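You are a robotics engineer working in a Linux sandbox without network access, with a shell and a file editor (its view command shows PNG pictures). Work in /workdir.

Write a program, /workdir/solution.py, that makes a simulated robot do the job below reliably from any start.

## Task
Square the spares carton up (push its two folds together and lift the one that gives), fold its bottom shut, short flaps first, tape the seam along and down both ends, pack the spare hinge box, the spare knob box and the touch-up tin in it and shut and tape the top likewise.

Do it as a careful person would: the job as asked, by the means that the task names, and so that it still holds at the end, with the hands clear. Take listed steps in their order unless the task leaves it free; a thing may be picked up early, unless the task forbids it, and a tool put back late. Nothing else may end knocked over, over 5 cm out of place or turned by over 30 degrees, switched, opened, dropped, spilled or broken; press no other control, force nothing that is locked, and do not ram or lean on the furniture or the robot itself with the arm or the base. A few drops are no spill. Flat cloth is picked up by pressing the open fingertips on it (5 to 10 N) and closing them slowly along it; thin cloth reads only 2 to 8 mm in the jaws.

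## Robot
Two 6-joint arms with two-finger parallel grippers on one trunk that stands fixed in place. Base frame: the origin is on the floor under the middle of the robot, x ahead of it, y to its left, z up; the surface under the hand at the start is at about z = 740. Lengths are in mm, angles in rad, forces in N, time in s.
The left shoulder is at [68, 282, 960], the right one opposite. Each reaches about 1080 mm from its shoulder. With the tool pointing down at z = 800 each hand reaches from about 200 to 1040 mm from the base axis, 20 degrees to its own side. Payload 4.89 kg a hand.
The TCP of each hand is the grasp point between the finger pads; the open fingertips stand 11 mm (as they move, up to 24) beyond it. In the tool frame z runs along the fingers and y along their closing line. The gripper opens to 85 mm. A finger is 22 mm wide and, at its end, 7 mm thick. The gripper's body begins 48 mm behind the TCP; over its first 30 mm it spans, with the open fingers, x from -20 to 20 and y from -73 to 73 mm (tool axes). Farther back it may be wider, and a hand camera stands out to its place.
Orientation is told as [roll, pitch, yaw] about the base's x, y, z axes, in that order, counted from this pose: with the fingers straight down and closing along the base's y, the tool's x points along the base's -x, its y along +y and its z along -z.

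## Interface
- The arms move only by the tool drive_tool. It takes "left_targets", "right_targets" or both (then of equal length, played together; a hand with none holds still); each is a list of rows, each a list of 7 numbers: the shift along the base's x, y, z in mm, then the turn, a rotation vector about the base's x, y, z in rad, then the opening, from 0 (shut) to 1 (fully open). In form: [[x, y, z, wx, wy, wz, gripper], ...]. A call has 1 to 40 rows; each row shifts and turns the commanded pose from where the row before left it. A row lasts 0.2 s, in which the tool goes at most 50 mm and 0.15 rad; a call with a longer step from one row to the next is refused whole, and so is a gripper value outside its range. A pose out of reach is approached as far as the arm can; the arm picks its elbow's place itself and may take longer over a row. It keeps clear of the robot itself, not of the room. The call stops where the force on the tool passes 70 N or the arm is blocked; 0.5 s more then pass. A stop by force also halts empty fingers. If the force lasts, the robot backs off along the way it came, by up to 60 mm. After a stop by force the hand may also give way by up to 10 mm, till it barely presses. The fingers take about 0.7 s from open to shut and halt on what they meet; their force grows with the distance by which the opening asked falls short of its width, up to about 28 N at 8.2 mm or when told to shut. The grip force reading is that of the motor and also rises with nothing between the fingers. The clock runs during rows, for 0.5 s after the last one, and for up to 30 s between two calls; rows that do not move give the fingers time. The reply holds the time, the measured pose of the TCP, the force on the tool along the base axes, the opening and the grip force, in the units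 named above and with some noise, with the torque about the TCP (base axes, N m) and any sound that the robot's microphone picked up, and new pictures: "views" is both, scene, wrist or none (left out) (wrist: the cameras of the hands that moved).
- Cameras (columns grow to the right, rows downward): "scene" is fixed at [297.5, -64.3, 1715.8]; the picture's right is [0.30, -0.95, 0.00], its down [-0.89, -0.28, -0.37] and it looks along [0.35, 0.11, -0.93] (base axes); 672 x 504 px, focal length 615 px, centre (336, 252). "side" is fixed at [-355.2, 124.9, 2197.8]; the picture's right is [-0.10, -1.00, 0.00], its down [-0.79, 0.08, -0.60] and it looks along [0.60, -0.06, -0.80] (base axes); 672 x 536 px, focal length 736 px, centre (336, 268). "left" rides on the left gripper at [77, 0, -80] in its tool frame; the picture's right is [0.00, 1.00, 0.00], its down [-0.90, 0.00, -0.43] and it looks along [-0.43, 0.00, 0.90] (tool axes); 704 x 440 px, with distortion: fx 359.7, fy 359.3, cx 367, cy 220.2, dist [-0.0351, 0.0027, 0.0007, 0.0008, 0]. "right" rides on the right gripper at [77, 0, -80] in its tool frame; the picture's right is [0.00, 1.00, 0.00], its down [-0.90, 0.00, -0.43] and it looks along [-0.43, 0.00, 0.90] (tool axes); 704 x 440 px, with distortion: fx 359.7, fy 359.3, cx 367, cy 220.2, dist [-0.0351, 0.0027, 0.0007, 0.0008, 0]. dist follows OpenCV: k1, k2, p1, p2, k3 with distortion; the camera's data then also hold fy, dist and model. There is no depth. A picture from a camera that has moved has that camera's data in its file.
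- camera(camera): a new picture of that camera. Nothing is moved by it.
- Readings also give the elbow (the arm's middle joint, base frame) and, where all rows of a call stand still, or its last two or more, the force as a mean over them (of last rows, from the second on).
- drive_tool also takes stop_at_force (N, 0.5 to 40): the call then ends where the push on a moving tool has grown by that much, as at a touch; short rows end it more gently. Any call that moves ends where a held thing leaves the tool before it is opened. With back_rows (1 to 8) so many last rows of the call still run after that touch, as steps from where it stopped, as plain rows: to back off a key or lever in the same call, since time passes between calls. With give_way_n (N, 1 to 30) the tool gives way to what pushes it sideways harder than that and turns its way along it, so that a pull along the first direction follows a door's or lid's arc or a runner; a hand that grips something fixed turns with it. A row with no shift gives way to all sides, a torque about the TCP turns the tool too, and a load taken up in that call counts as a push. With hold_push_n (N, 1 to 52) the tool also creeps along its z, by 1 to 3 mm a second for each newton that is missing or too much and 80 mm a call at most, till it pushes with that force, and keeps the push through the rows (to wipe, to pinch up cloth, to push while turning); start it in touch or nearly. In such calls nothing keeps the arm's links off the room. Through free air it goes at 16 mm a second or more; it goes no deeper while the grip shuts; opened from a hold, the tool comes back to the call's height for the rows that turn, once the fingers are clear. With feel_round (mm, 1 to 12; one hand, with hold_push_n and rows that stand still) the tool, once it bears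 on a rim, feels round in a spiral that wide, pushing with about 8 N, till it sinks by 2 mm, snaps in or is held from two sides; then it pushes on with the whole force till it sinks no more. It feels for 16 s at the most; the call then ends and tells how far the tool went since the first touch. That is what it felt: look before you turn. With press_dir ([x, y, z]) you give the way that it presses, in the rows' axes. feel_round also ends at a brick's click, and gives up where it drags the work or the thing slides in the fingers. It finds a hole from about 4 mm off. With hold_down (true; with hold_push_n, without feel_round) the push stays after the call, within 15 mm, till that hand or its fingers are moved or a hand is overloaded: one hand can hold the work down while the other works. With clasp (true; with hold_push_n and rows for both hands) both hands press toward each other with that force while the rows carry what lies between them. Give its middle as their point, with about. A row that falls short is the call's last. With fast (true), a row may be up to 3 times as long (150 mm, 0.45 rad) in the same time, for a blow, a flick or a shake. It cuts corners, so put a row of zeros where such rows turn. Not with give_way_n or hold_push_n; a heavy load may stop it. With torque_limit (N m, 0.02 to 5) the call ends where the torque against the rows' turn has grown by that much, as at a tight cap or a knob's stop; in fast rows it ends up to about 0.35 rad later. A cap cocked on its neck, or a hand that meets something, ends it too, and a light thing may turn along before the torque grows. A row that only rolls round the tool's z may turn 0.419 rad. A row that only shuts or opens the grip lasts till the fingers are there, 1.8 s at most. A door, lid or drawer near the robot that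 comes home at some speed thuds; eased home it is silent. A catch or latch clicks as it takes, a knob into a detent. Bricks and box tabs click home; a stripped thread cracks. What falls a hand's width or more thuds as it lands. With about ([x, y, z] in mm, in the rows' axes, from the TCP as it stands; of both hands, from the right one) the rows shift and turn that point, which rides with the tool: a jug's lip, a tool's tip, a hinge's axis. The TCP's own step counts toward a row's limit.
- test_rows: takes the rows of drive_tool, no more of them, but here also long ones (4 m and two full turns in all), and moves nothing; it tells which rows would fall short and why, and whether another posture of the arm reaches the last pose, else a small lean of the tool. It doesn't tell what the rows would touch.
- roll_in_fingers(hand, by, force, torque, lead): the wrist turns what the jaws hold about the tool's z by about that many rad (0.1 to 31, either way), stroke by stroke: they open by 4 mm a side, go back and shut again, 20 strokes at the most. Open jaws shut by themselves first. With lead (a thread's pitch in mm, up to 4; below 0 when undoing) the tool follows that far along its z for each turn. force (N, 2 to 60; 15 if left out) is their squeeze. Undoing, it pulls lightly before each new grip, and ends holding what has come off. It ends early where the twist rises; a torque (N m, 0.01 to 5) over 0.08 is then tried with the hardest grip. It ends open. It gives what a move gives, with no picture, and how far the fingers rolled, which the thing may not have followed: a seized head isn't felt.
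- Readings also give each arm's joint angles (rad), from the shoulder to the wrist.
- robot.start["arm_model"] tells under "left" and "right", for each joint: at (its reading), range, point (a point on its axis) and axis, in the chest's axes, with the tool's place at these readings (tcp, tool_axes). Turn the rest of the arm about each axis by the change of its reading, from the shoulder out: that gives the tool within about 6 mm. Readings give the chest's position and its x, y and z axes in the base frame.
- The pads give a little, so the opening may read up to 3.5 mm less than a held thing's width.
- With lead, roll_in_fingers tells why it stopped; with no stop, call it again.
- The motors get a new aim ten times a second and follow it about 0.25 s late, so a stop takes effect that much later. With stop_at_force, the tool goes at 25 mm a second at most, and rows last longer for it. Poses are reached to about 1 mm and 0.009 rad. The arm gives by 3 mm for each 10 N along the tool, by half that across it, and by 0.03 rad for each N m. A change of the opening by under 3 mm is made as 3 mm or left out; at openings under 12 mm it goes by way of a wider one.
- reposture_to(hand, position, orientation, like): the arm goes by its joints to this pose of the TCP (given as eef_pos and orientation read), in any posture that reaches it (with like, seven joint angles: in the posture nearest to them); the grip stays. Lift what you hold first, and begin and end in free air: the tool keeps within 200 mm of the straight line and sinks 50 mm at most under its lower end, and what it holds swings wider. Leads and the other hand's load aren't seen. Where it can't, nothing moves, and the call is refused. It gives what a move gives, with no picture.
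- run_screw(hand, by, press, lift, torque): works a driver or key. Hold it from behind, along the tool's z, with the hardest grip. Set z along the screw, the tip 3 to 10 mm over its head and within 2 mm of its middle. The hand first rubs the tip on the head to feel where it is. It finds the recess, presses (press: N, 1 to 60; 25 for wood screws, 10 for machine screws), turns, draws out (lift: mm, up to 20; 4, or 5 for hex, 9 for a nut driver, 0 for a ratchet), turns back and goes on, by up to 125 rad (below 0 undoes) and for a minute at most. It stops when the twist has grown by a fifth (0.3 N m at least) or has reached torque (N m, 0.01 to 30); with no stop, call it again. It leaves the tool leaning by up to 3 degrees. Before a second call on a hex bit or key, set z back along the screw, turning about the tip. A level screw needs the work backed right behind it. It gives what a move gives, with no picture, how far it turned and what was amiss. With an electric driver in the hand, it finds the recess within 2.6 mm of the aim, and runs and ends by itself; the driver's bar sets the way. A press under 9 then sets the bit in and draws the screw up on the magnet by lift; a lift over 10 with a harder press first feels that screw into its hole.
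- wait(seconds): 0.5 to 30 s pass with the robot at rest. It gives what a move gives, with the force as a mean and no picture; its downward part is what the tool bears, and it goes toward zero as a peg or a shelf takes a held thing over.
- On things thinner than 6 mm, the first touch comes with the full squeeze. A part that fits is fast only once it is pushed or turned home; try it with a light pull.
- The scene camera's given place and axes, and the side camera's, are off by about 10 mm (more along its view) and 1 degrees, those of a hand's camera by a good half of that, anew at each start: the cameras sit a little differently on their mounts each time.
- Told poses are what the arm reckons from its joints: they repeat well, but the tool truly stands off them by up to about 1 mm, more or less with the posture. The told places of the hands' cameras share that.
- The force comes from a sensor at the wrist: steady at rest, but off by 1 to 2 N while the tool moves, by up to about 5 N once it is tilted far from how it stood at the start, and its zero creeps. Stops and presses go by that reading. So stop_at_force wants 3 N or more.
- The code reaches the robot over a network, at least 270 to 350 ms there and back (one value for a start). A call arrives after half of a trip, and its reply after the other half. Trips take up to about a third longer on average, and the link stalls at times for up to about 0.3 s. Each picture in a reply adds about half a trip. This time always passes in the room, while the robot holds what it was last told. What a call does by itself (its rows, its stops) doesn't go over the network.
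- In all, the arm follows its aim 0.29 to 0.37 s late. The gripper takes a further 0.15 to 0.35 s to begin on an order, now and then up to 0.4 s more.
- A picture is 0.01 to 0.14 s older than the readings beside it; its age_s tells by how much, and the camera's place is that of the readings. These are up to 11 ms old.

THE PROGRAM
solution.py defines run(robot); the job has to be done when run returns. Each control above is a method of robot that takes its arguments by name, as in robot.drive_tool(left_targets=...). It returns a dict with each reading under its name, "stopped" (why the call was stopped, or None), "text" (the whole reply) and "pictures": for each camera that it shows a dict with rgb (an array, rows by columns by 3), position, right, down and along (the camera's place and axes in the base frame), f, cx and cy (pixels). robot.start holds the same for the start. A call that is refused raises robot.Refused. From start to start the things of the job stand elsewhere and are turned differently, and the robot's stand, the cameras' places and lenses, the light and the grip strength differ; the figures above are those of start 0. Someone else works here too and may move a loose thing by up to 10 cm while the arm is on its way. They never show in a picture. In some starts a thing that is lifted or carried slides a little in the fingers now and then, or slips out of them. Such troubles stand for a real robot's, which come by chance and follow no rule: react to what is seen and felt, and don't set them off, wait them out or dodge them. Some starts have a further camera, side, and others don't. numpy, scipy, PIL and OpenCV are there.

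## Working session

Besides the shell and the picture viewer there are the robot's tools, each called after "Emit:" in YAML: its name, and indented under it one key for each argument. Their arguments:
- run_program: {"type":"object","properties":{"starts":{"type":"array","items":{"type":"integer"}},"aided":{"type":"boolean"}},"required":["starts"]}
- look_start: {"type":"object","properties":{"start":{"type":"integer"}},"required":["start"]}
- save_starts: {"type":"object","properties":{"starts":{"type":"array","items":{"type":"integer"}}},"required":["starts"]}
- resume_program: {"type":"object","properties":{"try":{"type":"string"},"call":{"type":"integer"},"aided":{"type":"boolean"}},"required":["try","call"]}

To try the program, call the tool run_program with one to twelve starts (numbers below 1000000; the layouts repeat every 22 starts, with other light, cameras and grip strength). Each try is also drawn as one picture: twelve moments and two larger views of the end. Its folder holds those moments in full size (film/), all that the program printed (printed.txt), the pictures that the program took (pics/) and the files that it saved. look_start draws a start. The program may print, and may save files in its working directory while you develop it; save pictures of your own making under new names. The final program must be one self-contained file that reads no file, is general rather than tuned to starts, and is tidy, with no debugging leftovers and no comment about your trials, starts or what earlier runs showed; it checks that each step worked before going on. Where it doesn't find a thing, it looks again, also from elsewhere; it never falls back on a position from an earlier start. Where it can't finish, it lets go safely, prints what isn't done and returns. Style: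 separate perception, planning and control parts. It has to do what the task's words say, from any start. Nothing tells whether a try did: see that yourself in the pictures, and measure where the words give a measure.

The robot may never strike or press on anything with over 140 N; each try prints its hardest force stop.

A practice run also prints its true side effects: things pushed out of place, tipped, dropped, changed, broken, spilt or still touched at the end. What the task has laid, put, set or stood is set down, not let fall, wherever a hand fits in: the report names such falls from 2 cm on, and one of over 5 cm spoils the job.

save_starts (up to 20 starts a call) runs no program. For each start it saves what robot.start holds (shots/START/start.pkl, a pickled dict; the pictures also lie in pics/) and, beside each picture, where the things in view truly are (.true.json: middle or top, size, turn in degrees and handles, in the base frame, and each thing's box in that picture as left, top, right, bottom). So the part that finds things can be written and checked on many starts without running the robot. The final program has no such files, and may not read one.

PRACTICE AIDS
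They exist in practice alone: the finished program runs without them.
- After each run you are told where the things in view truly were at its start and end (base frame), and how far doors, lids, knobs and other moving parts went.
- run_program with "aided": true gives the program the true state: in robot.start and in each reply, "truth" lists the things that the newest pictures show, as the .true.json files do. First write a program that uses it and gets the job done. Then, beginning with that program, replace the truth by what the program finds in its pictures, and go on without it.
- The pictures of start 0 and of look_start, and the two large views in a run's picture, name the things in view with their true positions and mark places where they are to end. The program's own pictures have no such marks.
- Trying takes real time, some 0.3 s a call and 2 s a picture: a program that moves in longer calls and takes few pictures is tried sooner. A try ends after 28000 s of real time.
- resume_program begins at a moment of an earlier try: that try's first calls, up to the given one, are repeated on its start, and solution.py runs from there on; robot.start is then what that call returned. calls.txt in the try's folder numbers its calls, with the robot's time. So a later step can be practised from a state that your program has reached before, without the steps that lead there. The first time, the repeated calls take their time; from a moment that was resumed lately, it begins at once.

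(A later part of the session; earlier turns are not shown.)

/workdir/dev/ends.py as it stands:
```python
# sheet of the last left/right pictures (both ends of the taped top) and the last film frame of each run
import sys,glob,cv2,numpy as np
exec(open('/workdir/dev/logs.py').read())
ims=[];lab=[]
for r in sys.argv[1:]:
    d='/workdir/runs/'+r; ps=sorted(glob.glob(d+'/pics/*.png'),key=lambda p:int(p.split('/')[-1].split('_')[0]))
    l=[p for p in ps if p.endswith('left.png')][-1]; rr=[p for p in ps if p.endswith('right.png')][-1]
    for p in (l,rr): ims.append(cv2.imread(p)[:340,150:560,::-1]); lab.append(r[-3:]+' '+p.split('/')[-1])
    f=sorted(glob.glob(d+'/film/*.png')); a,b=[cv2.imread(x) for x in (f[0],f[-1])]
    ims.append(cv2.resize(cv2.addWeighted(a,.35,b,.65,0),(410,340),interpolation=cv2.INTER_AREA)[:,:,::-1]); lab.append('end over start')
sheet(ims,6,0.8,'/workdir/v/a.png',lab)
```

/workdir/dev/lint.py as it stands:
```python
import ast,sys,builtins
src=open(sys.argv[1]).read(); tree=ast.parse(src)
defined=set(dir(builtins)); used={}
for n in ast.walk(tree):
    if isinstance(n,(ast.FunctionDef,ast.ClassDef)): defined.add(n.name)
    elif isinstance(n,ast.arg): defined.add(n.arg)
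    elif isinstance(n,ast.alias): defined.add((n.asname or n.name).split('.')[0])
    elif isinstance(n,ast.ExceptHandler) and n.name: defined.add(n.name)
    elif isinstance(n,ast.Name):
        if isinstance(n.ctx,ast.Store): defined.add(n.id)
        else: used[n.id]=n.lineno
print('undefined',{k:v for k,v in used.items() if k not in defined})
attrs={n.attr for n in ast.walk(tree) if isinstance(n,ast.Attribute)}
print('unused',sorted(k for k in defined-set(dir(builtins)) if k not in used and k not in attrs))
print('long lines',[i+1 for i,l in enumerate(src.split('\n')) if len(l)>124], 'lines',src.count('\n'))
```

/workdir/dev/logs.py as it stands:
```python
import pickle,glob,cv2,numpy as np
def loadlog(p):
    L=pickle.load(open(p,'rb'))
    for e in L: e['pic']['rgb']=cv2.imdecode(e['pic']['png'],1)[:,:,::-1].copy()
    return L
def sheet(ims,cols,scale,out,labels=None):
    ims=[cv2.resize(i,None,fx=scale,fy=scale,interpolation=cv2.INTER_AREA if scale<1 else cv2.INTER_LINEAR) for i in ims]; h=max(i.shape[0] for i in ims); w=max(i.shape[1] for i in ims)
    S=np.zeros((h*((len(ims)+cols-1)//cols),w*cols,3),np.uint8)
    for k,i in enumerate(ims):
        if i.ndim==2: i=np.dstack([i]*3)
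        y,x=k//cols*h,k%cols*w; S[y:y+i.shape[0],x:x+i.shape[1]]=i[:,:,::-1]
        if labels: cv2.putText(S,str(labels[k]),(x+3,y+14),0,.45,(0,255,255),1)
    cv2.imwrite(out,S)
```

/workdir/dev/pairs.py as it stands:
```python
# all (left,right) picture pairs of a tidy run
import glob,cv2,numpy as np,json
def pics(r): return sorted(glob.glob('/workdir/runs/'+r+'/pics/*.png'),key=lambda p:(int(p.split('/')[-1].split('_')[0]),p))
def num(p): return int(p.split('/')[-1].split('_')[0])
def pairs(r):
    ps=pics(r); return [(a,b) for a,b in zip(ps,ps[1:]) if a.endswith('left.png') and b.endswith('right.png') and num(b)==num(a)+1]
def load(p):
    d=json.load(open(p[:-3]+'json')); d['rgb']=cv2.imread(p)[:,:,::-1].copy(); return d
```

```bash
cd /workdir; cmp solution.py solution_052.py && echo same; ls -d runs/052*; python3 dev/ends.py 052_start21{0,1,2,3,4,5,6,7,8,9}; cp v/a.png v/tops.png
cat > dev/bottoms.py <<'EOF'
# the last look at the taped bottom before the carton is carried to be turned
import sys
exec(open('/workdir/dev/logs.py').read()); exec(open('/workdir/dev/pairs.py').read())
ims=[];lab=[]
for r in sys.argv[1:]:
    ps=pairs(r); calls=[(a,b) for a,b in ps]
    k=next(i for i in range(3,len(ps)) if num(ps[i][0])-num(ps[i-1][0])>85)
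    for p in ps[k]: ims.append(cv2.imread(p)[:340,150:560,::-1]); lab.append(r[-3:]+' '+p.split('/')[-1])
sheet(ims,6,0.8,'/workdir/v/bottoms.png',lab)
EOF
python3 dev/bottoms.py 052_start21{0,1,2,3,4,5,6,7,8,9}
```

```text
same
runs/052_start210
runs/052_start211
runs/052_start212
runs/052_start213
runs/052_start214
runs/052_start215
runs/052_start216
runs/052_start217
runs/052_start218
runs/052_start219
```

View /workdir/v/tops.png

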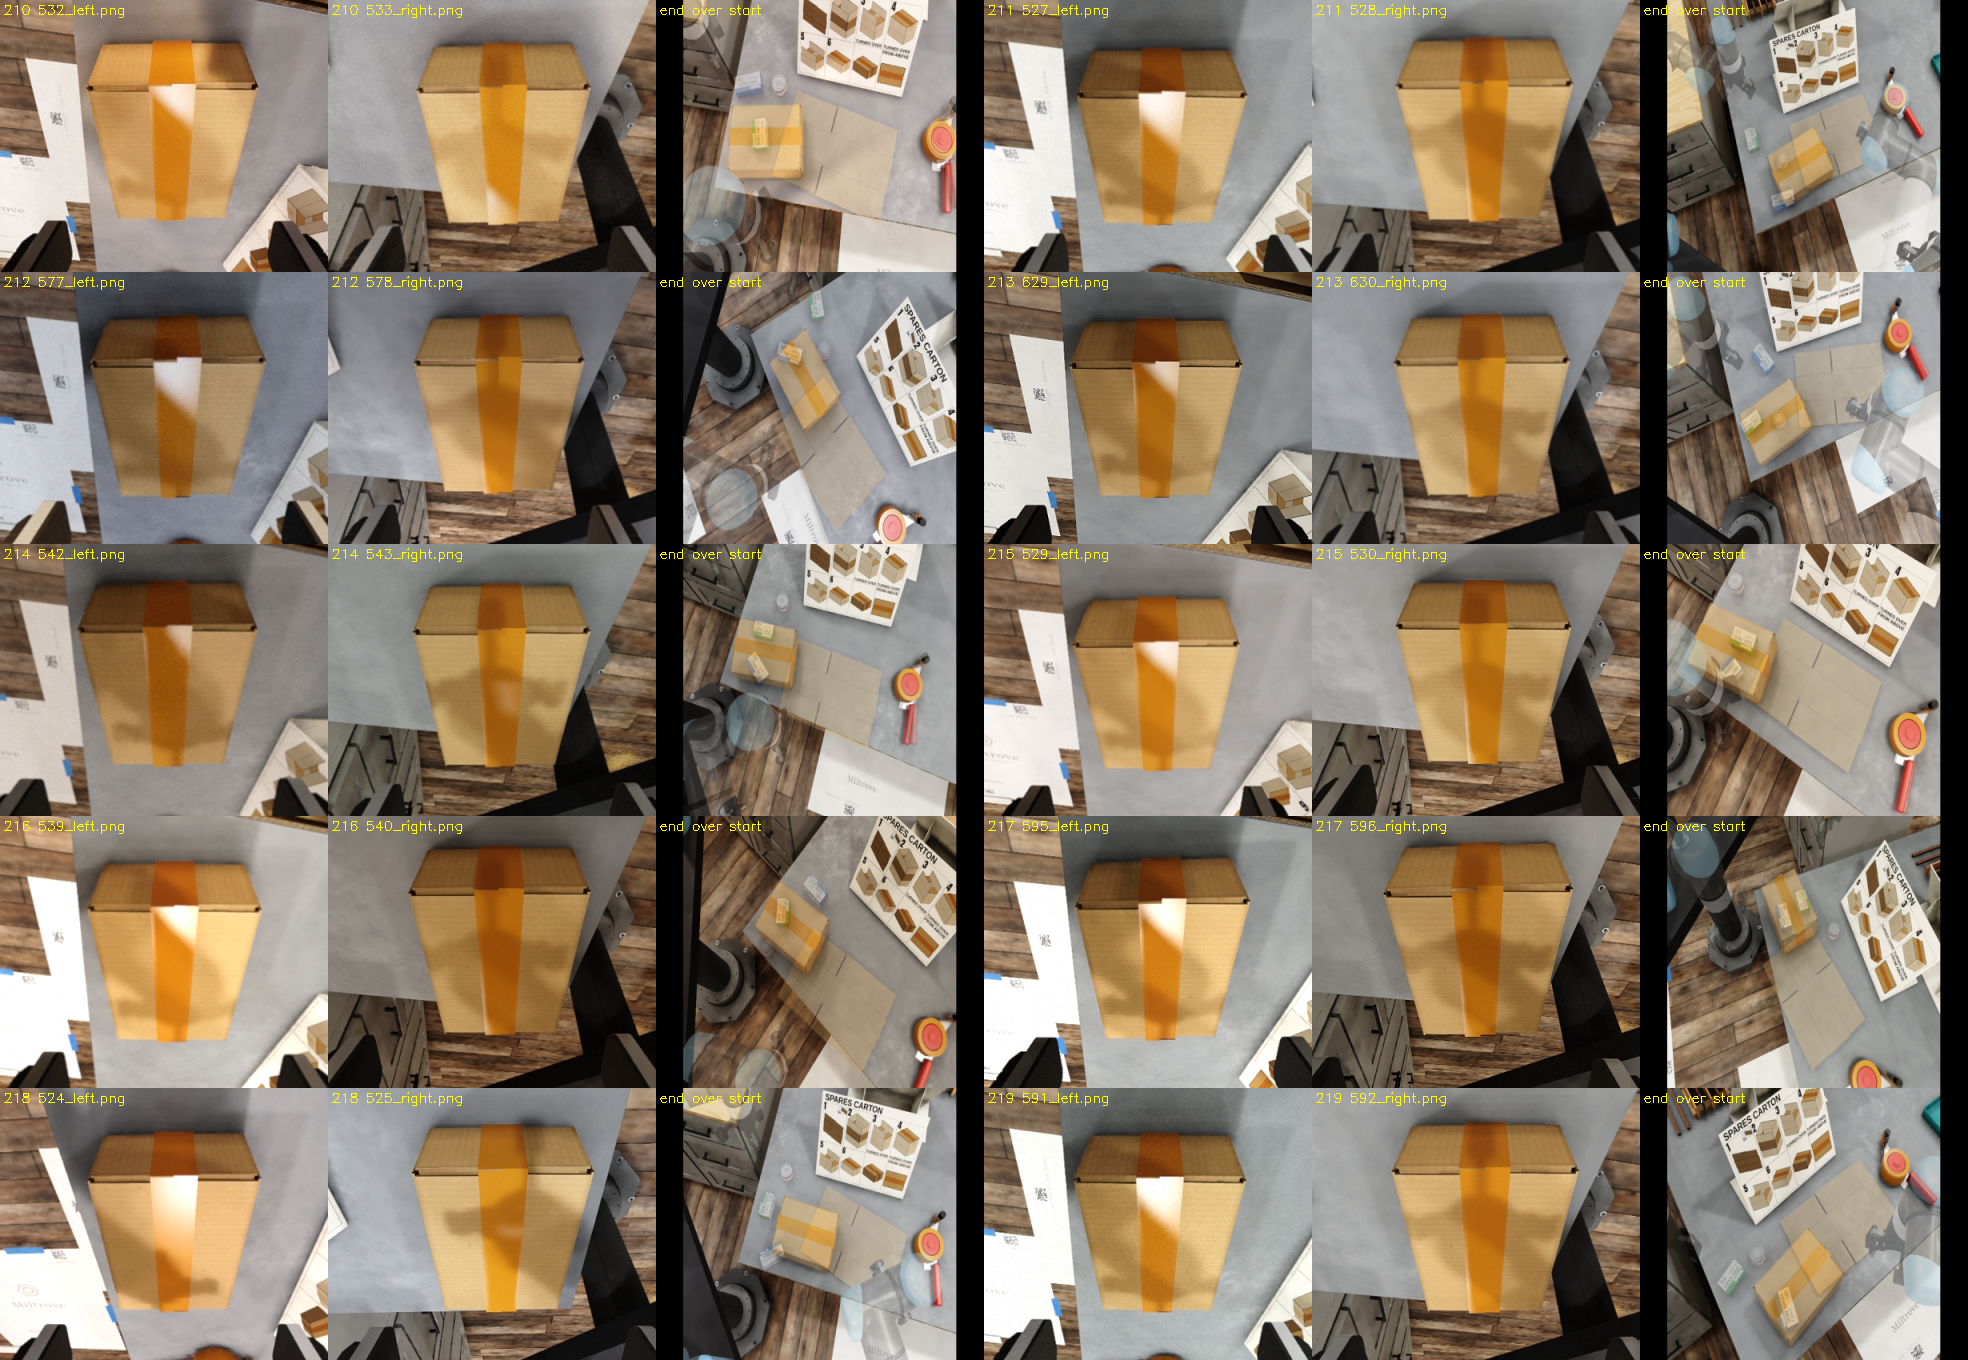

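View /workdir/v/bottoms.png

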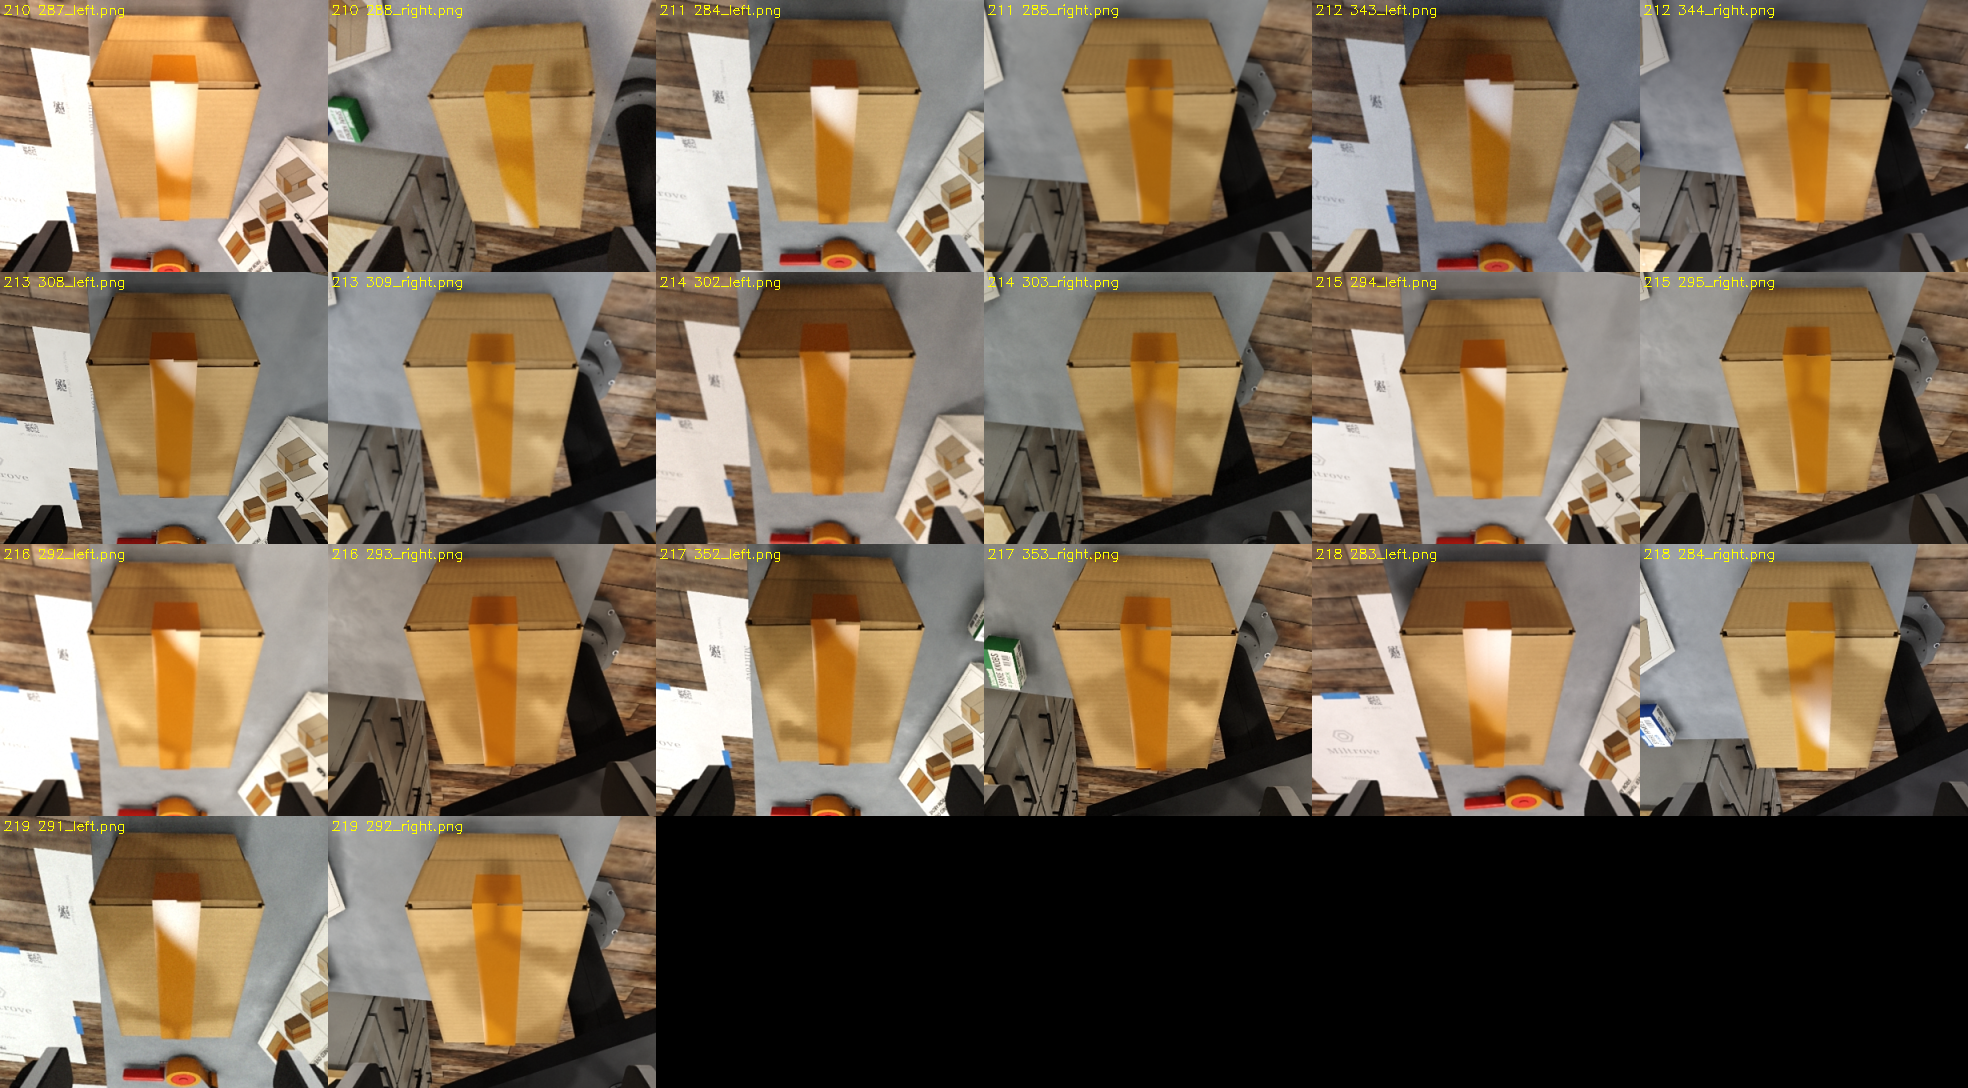

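Emit:
run_program:
  starts: [189,190,220,221]
  aided: false

```text
start 189: the program ran to its end; ended at 1616 s after 593 calls; force stops 0; side effects: none; picture: runs/053_start189/film.png
truly, at the start (base frame, mm): spares carton middle [732.0, -95.0, 742.0], turned -45.0 degrees; spare hinge box middle [470.0, -30.0, 760.0], turned 130.0 degrees; spares carton inside top [700.0, -127.0, 828.0], turned -45.0 degrees; spare knob box middle [610.0, 214.0, 760.0], turned -135.0 degrees; touch-up tin middle [599.0, 45.0, 761.0], turned -177.0 degrees; spares carton left bottom flap middle [643.0, -134.0, 749.0], turned to 0.0 degrees (shut 90.0, open 0.0); spares carton front bottom flap middle [666.0, -162.0, 742.0], turned to 0.0 degrees (shut 90.0, open 0.0); spares carton left wall middle [707.0, -71.0, 749.0], turned to 2.0 degrees (shut 90.0, open 0.0); spares carton back bottom flap middle [786.0, -282.0, 752.0], turned to 0.0 degrees (shut 90.0, open 0.0); spares carton back wall middle [852.0, -216.0, 752.0], turned to 178.0 degrees (shut 90.0, open 0.0); spares carton left top flap middle [771.0, -7.0, 749.0], turned to 0.0 degrees (shut 90.0, open 0.0); spares carton front top flap middle [798.0, -29.0, 742.0], turned to 0.0 degrees (shut 90.0, open 0.0); spares carton back top flap middle [918.0, -149.0, 752.0], turned to 0.0 degrees (shut 90.0, open 0.0)
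truly, at the end (base frame, mm): spares carton middle [654.0, 21.0, 792.0], turned -37.0 degrees; spare hinge box middle [581.0, -74.0, 763.0], turned 54.0 degrees; spares carton inside top [602.0, -49.0, 748.0], turned -37.0 degrees; spare knob box middle [583.0, -74.0, 803.0], turned 53.0 degrees; touch-up tin middle [631.0, -7.0, 764.0], turned -108.0 degrees
truly, parts that move: spares carton left bottom flap turns from 90 (shut) to 0 (open) degrees: 0 at the start, 0 to 163.9 on the way, 89.7 at the end; spares carton front bottom flap turns from 90 (shut) to 0 (open) degrees: 0 at the start, 0 to 90.3 on the way, 90 at the end; spares carton left wall turns from 90 (shut) to 0 (open) degrees: 2 at the start, 2 to 128.4 on the way, 89.1 at the end; spares carton back bottom flap turns from 90 (shut) to 0 (open) degrees: 0 at the start, 0 to 90.3 on the way, 90 at the end; spares carton back wall turns from 90 (shut) to 0 (open) degrees: 178 at the start, 51.6 to 178 on the way, 90.9 at the end; spares carton left top flap turns from 90 (shut) to 0 (open) degrees: 0 at the start, -0.1 to 166.1 on the way, 90.5 at the end; spares carton front top flap turns from 90 (shut) to 0 (open) degrees: 0 at the start, 0 to 90.3 on the way, 90.3 at the end; spares carton back top flap turns from 90 (shut) to 0 (open) degrees: 0 at the start, 0 to 90.3 on the way, 90.2 at the end
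Trouble in the step 'clear the working space': a held thing left the fingers.
Trouble in the step 'tape its bottom': the tape gun has slid in the fingers.
Trouble in letting go: the tape gun has to be taken anew.
Trouble in the step 'tape its bottom': a held thing left the fingers.
The carton is packed, shut and taped.

start 190: the program ran to its end; ended at 1384 s after 503 calls; force stops 0; side effects: none; picture: runs/053_start190/film.png
truly, at the start (base frame, mm): spares carton middle [691.0, -179.0, 742.0], turned -33.0 degrees; spare hinge box middle [509.0, 17.0, 760.0], turned -177.0 degrees; spares carton inside top [667.0, -217.0, 828.0], turned -33.0 degrees; spare knob box middle [567.0, 205.0, 760.0], turned 119.0 degrees; touch-up tin middle [642.0, 76.0, 761.0], turned 158.0 degrees; spares carton left bottom flap middle [612.0, -235.0, 749.0], turned to 0.0 degrees (shut 90.0, open 0.0); spares carton front bottom flap middle [640.0, -258.0, 742.0], turned to 0.0 degrees (shut 90.0, open 0.0); spares carton left wall middle [661.0, -160.0, 749.0], turned to 2.0 degrees (shut 90.0, open 0.0); spares carton left top flap middle [710.0, -85.0, 749.0], turned to 0.0 degrees (shut 90.0, open 0.0); spares carton front top flap middle [742.0, -100.0, 742.0], turned to 0.0 degrees (shut 90.0, open 0.0); spares carton back bottom flap middle [782.0, -350.0, 752.0], turned to 0.0 degrees (shut 90.0, open 0.0); spares carton back wall middle [833.0, -272.0, 752.0], turned to 178.0 degrees (shut 90.0, open 0.0); spares carton right bottom flap middle [814.0, -366.0, 745.0], turned to -0.0 degrees (shut 90.0, open 0.0); spares carton right wall middle [863.0, -291.0, 745.0], turned to 2.0 degrees (shut 90.0, open 0.0); spares carton back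 top flap middle [884.0, -193.0, 752.0], turned to 0.0 degrees (shut 90.0, open 0.0); spares carton right top flap middle [912.0, -215.0, 745.0], turned to -0.0 degrees (shut 90.0, open 0.0)
truly, at the end (base frame, mm): spares carton middle [657.0, 21.0, 792.0], turned -37.0 degrees; spare hinge box middle [583.0, -73.0, 763.0], turned 53.0 degrees; spares carton inside top [604.0, -48.0, 748.0], turned -37.0 degrees; spare knob box middle [584.0, -74.0, 803.0], turned -127.0 degrees; touch-up tin middle [634.0, -7.0, 764.0], turned -104.0 degrees
truly, parts that move: spares carton left bottom flap turns from 90 (shut) to 0 (open) degrees: 0 at the start, 0 to 163.7 on the way, 89.7 at the end; spares carton front bottom flap turns from 90 (shut) to 0 (open) degrees: 0 at the start, 0 to 90.3 on the way, 90 at the end; spares carton left wall turns from 90 (shut) to 0 (open) degrees: 2 at the start, 2 to 128 on the way, 89.1 at the end; spares carton left top flap turns from 90 (shut) to 0 (open) degrees: 0 at the start, 0 to 165.3 on the way, 90.2 at the end; spares carton front top flap turns from 90 (shut) to 0 (open) degrees: 0 at the start, 0 to 90.3 on the way, 90.3 at the end; spares carton back bottom flap turns from 90 (shut) to 0 (open) degrees: 0 at the start, 0 to 90.3 on the way, 90 at the end; spares carton back wall turns from 90 (shut) to 0 (open) degrees: 178 at the start, 52 to 178 on the way, 90.9 at the end; spares carton right bottom flap turns from 90 (shut) to 0 (open) degrees: -0 at the start, -0 to 164.1 on the way, 89.7 at the end
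Trouble in the step 'pack the spare knob box': a held thing left the fingers.
The carton is packed, shut and taped.

start 220: the program ran to its end; ended at 1386 s after 512 calls; force stops 0; side effects: none; picture: runs/053_start220/film.png
truly, at the start (base frame, mm): spares carton middle [661.0, -25.0, 742.0], turned -45.0 degrees; spare hinge box middle [373.0, 82.0, 760.0], turned -129.0 degrees; spares carton inside top [630.0, -56.0, 828.0], turned -45.0 degrees; spare knob box middle [511.0, 282.0, 760.0], turned -81.0 degrees; touch-up tin middle [511.0, 137.0, 761.0], turned 68.0 degrees; spares carton back bottom flap middle [715.0, -211.0, 752.0], turned to 0.0 degrees (shut 90.0, open 0.0); spares carton back wall middle [781.0, -145.0, 752.0], turned to 178.0 degrees (shut 90.0, open 0.0); spares carton front bottom flap middle [595.0, -91.0, 742.0], turned to 0.0 degrees (shut 90.0, open 0.0); spares carton left bottom flap middle [573.0, -64.0, 749.0], turned to 0.0 degrees (shut 90.0, open 0.0); spares carton back top flap middle [848.0, -79.0, 752.0], turned to 0.0 degrees (shut 90.0, open 0.0); spares carton left wall middle [636.0, 0.0, 749.0], turned to 2.0 degrees (shut 90.0, open 0.0); spares carton front top flap middle [727.0, 42.0, 742.0], turned to 0.0 degrees (shut 90.0, open 0.0); spares carton left top flap middle [700.0, 64.0, 749.0], turned to 0.0 degrees (shut 90.0, open 0.0); red tape gun middle [976.0, -327.0, 769.0], turned 55.0 degrees; carton leaflet middle [925.0, 119.0, 873.0], turned -45.0 degrees
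truly, at the end (base frame, mm): spares carton middle [659.0, 19.0, 792.0], turned -39.0 degrees; spare hinge box middle [588.0, -72.0, 763.0], turned 52.0 degrees; spares carton inside top [605.0, -49.0, 748.0], turned -39.0 degrees; spare knob box middle [584.0, -71.0, 803.0], turned 53.0 degrees; touch-up tin middle [636.0, -8.0, 764.0], turned -96.0 degrees
truly, parts that move: spares carton back bottom flap turns from 90 (shut) to 0 (open) degrees: 0 at the start, 0 to 90.3 on the way, 90 at the end; spares carton back wall turns from 90 (shut) to 0 (open) degrees: 178 at the start, 52.1 to 178 on the way, 90.8 at the end; spares carton front bottom flap turns from 90 (shut) to 0 (open) degrees: 0 at the start, 0 to 90.3 on the way, 90 at the end; spares carton left bottom flap turns from 90 (shut) to 0 (open) degrees: 0 at the start, 0 to 163.2 on the way, 89.7 at the end; spares carton back top flap turns from 90 (shut) to 0 (open) degrees: 0 at the start, 0 to 90.3 on the way, 90.2 at the end; spares carton left wall turns from 90 (shut) to 0 (open) degrees: 2 at the start, 2 to 127.9 on the way, 89.2 at the end; spares carton front top flap turns from 90 (shut) to 0 (open) degrees: 0 at the start, 0 to 90.3 on the way, 90.3 at the end; spares carton left top flap turns from 90 (shut) to 0 (open) degrees: 0 at the start, 0 to 165.1 on the way, 90 at the end
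Trouble in the step 'clear the working space': a held thing left the fingers.
Trouble in the step 'pack the touch-up tin': a held thing left the fingers.
The carton is packed, shut and taped.

start 221: the program ran to its end; ended at 1306 s after 501 calls; force stops 0; side effects: none; picture: runs/053_start221/film.png
truly, at the start (base frame, mm): spares carton middle [646.0, -179.0, 742.0], turned -53.0 degrees; spare hinge box middle [403.0, -35.0, 760.0], turned 111.0 degrees; spares carton inside top [610.0, -206.0, 828.0], turned -53.0 degrees; spare knob box middle [539.0, 54.0, 760.0], turned -95.0 degrees; touch-up tin middle [512.0, 180.0, 761.0], turned -64.0 degrees; spares carton front bottom flap middle [570.0, -235.0, 742.0], turned to 0.0 degrees (shut 90.0, open 0.0); spares carton left bottom flap middle [552.0, -204.0, 749.0], turned to 0.0 degrees (shut 90.0, open 0.0); spares carton back bottom flap middle [671.0, -371.0, 752.0], turned to 0.0 degrees (shut 90.0, open 0.0); spares carton left wall middle [625.0, -151.0, 749.0], turned to 2.0 degrees (shut 90.0, open 0.0); spares carton back wall middle [747.0, -316.0, 752.0], turned to 178.0 degrees (shut 90.0, open 0.0); spares carton left top flap middle [697.0, -97.0, 749.0], turned to 0.0 degrees (shut 90.0, open 0.0); spares carton front top flap middle [721.0, -123.0, 742.0], turned to 0.0 degrees (shut 90.0, open 0.0); carton leaflet middle [881.0, -20.0, 873.0], turned -51.0 degrees; spares carton back top flap middle [822.0, -260.0, 752.0], turned to 0.0 degrees (shut 90.0, open 0.0)
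truly, at the end (base frame, mm): spares carton middle [619.0, -86.0, 792.0], turned -49.0 degrees; spare hinge box middle [528.0, -164.0, 763.0], turned 41.0 degrees; spares carton inside top [553.0, -143.0, 748.0], turned -49.0 degrees; spare knob box middle [529.0, -164.0, 803.0], turned -139.0 degrees; touch-up tin middle [591.0, -110.0, 764.0], turned -4.0 degrees; right bar cabinet top drawer middle [427.0, 713.0, 767.0], slid to 0.0 (shut 0.0, open 460.0)
truly, parts that move: spares carton front bottom flap turns from 90 (shut) to 0 (open) degrees: 0 at the start, 0 to 90.3 on the way, 90 at the end; spares carton left bottom flap turns from 90 (shut) to 0 (open) degrees: 0 at the start, 0 to 165.2 on the way, 89.7 at the end; spares carton back bottom flap turns from 90 (shut) to 0 (open) degrees: 0 at the start, 0 to 90.3 on the way, 90 at the end; spares carton left wall turns from 90 (shut) to 0 (open) degrees: 2 at the start, 2 to 127.9 on the way, 89.2 at the end; spares carton back wall turns from 90 (shut) to 0 (open) degrees: 178 at the start, 52.1 to 178 on the way, 90.8 at the end; spares carton left top flap turns from 90 (shut) to 0 (open) degrees: 0 at the start, 0 to 164.5 on the way, 90 at the end; spares carton front top flap turns from 90 (shut) to 0 (open) degrees: 0 at the start, 0 to 90.3 on the way, 90.3 at the end; spares carton back top flap turns from 90 (shut) to 0 (open) degrees: 0 at the start, 0 to 90.3 on the way, 90.2 at the end
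Trouble in the step 'clear the working space': a held thing left the fingers.
The carton is packed, shut and taped.
```

```bash
cd /workdir; python3 dev/ends.py 053_start{189,190,220,221}; python3 dev/bottoms.py 053_start{189,190,220,221}; cat > /tmp/t45.py <<'EOF'
exec(open('/workdir/dev/logs.py').read()); exec(open('/workdir/dev/pairs.py').read())
ps=[p for p in pics('053_start189') if p.endswith('right.png') and num(p)>190][:36]
sheet([cv2.imread(p)[:,:,::-1] for p in ps],7,0.4,'/workdir/v/g.png',[num(p) for p in ps])
a,b,g=[cv2.imread('/workdir/v/%s.png'%n) for n in ('a','bottoms','g')]
cv2.imwrite('/workdir/v/a.png',np.vstack([a,b]))
EOF
python3 /tmp/t45.py
```

```text
(no output)
```

View /workdir/v/a.png

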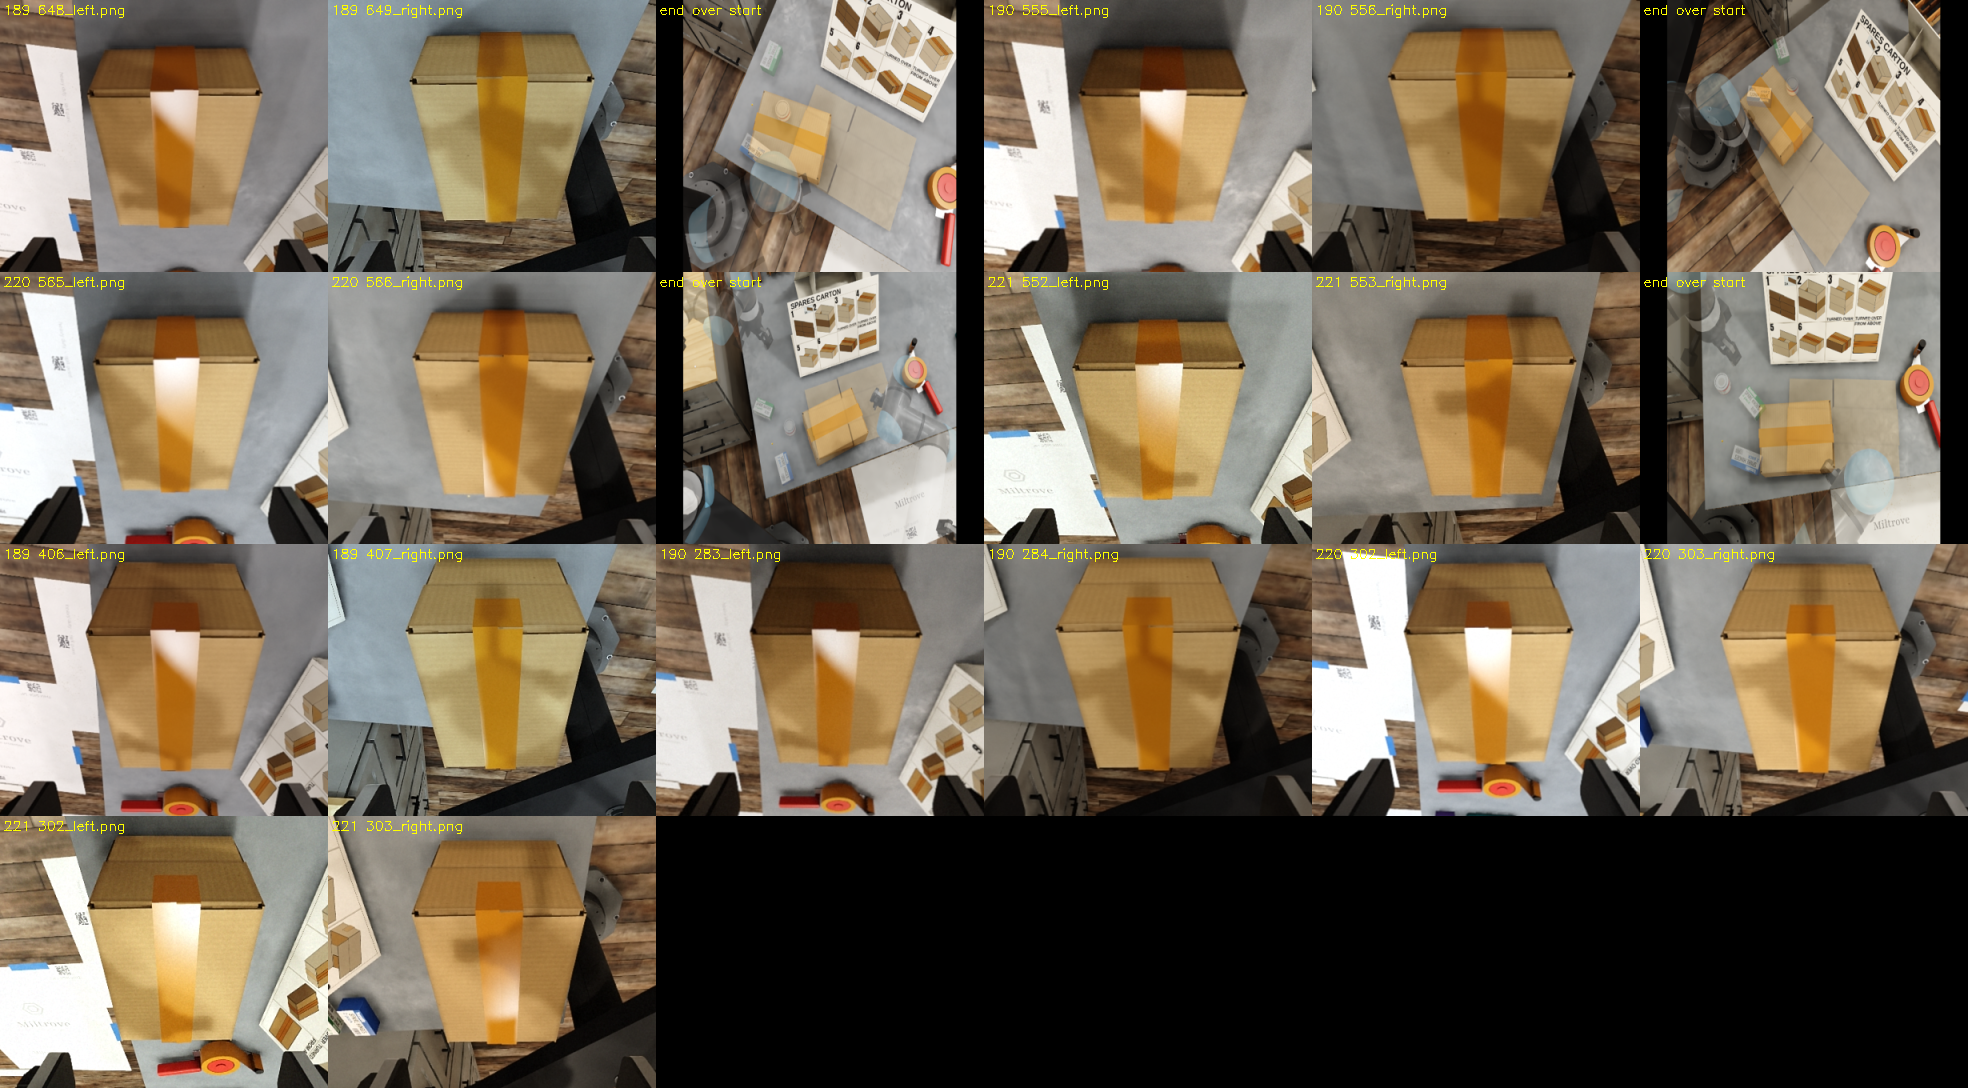

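View /workdir/v/g.png

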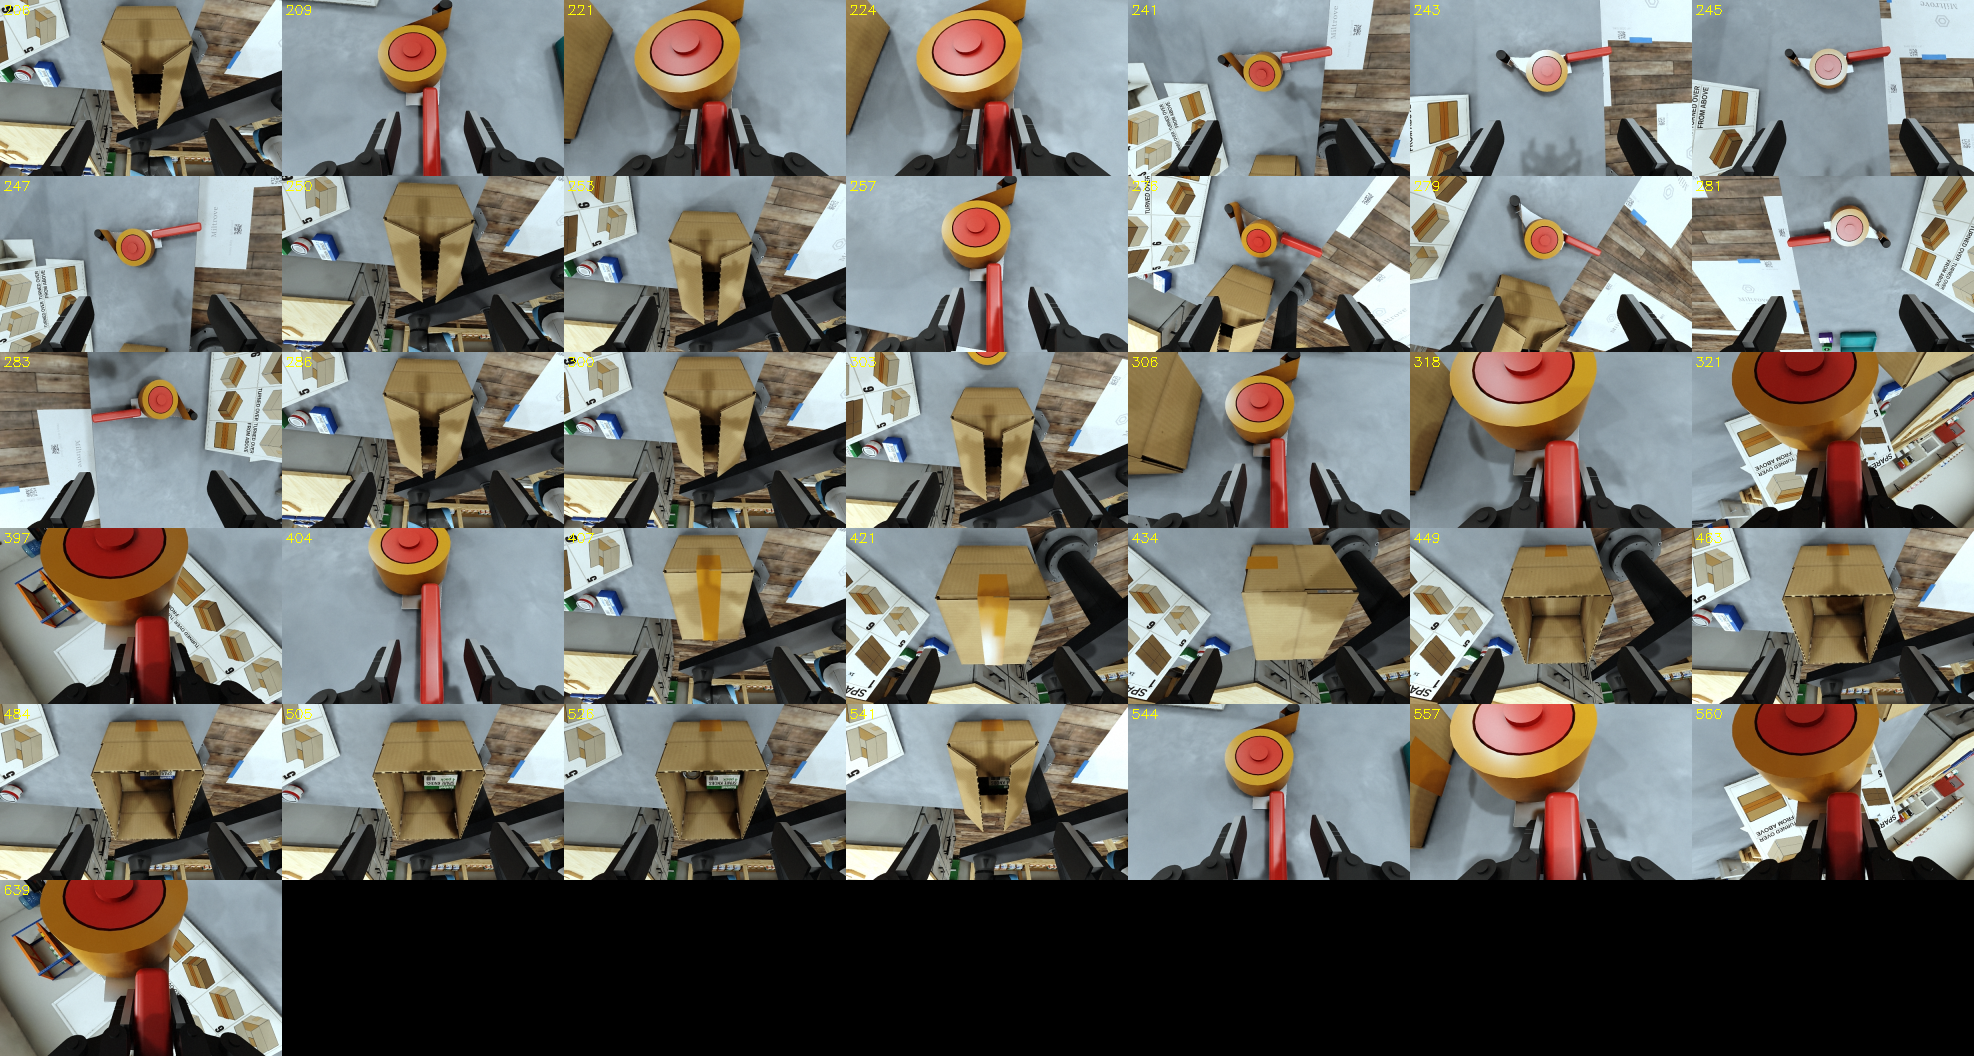

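```bash
cd /workdir && cmp solution.py solution_052.py && echo same && wc -l solution.py && python3 dev/lint.py solution.py; ls; cat dev/ends.py; cat dev/bottoms.py
```

```text
same
2831 solution.py
undefined {}
unused ['_', '__init__', 'run']
long lines [] lines 2831
__pycache__
b.sh
dev
gunpos.json
lib.py
mk.sh
montage.py
pics
runs
shots
solution.py
solution_051.py
solution_052.py
src
src_ctx10
src_ctx4
src_ctx5
src_ctx6
src_ctx7
src_ctx8
src_ctx9
start0
v
# sheet of the last left/right pictures (both ends of the taped top) and the last film frame of each run
import sys,glob,cv2,numpy as np
exec(open('/workdir/dev/logs.py').read())
ims=[];lab=[]
for r in sys.argv[1:]:
    d='/workdir/runs/'+r; ps=sorted(glob.glob(d+'/pics/*.png'),key=lambda p:int(p.split('/')[-1].split('_')[0]))
    l=[p for p in ps if p.endswith('left.png')][-1]; rr=[p for p in ps if p.endswith('right.png')][-1]
    for p in (l,rr): ims.append(cv2.imread(p)[:340,150:560,::-1]); lab.append(r[-3:]+' '+p.split('/')[-1])
    f=sorted(glob.glob(d+'/film/*.png')); a,b=[cv2.imread(x) for x in (f[0],f[-1])]
    ims.append(cv2.resize(cv2.addWeighted(a,.35,b,.65,0),(410,340),interpolation=cv2.INTER_AREA)[:,:,::-1]); lab.append('end over start')
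sheet(ims,6,0.8,'/workdir/v/a.png',lab)
# the last look at the taped bottom before the carton is carried to be turned
import sys
exec(open('/workdir/dev/logs.py').read()); exec(open('/workdir/dev/pairs.py').read())
ims=[];lab=[]
for r in sys.argv[1:]:
    ps=pairs(r); calls=[(a,b) for a,b in ps]
    k=next(i for i in range(3,len(ps)) if num(ps[i][0])-num(ps[i-1][0])>85)
    for p in ps[k]: ims.append(cv2.imread(p)[:340,150:560,::-1]); lab.append(r[-3:]+' '+p.split('/')[-1])
sheet(ims,6,0.8,'/workdir/v/bottoms.png',lab)
```

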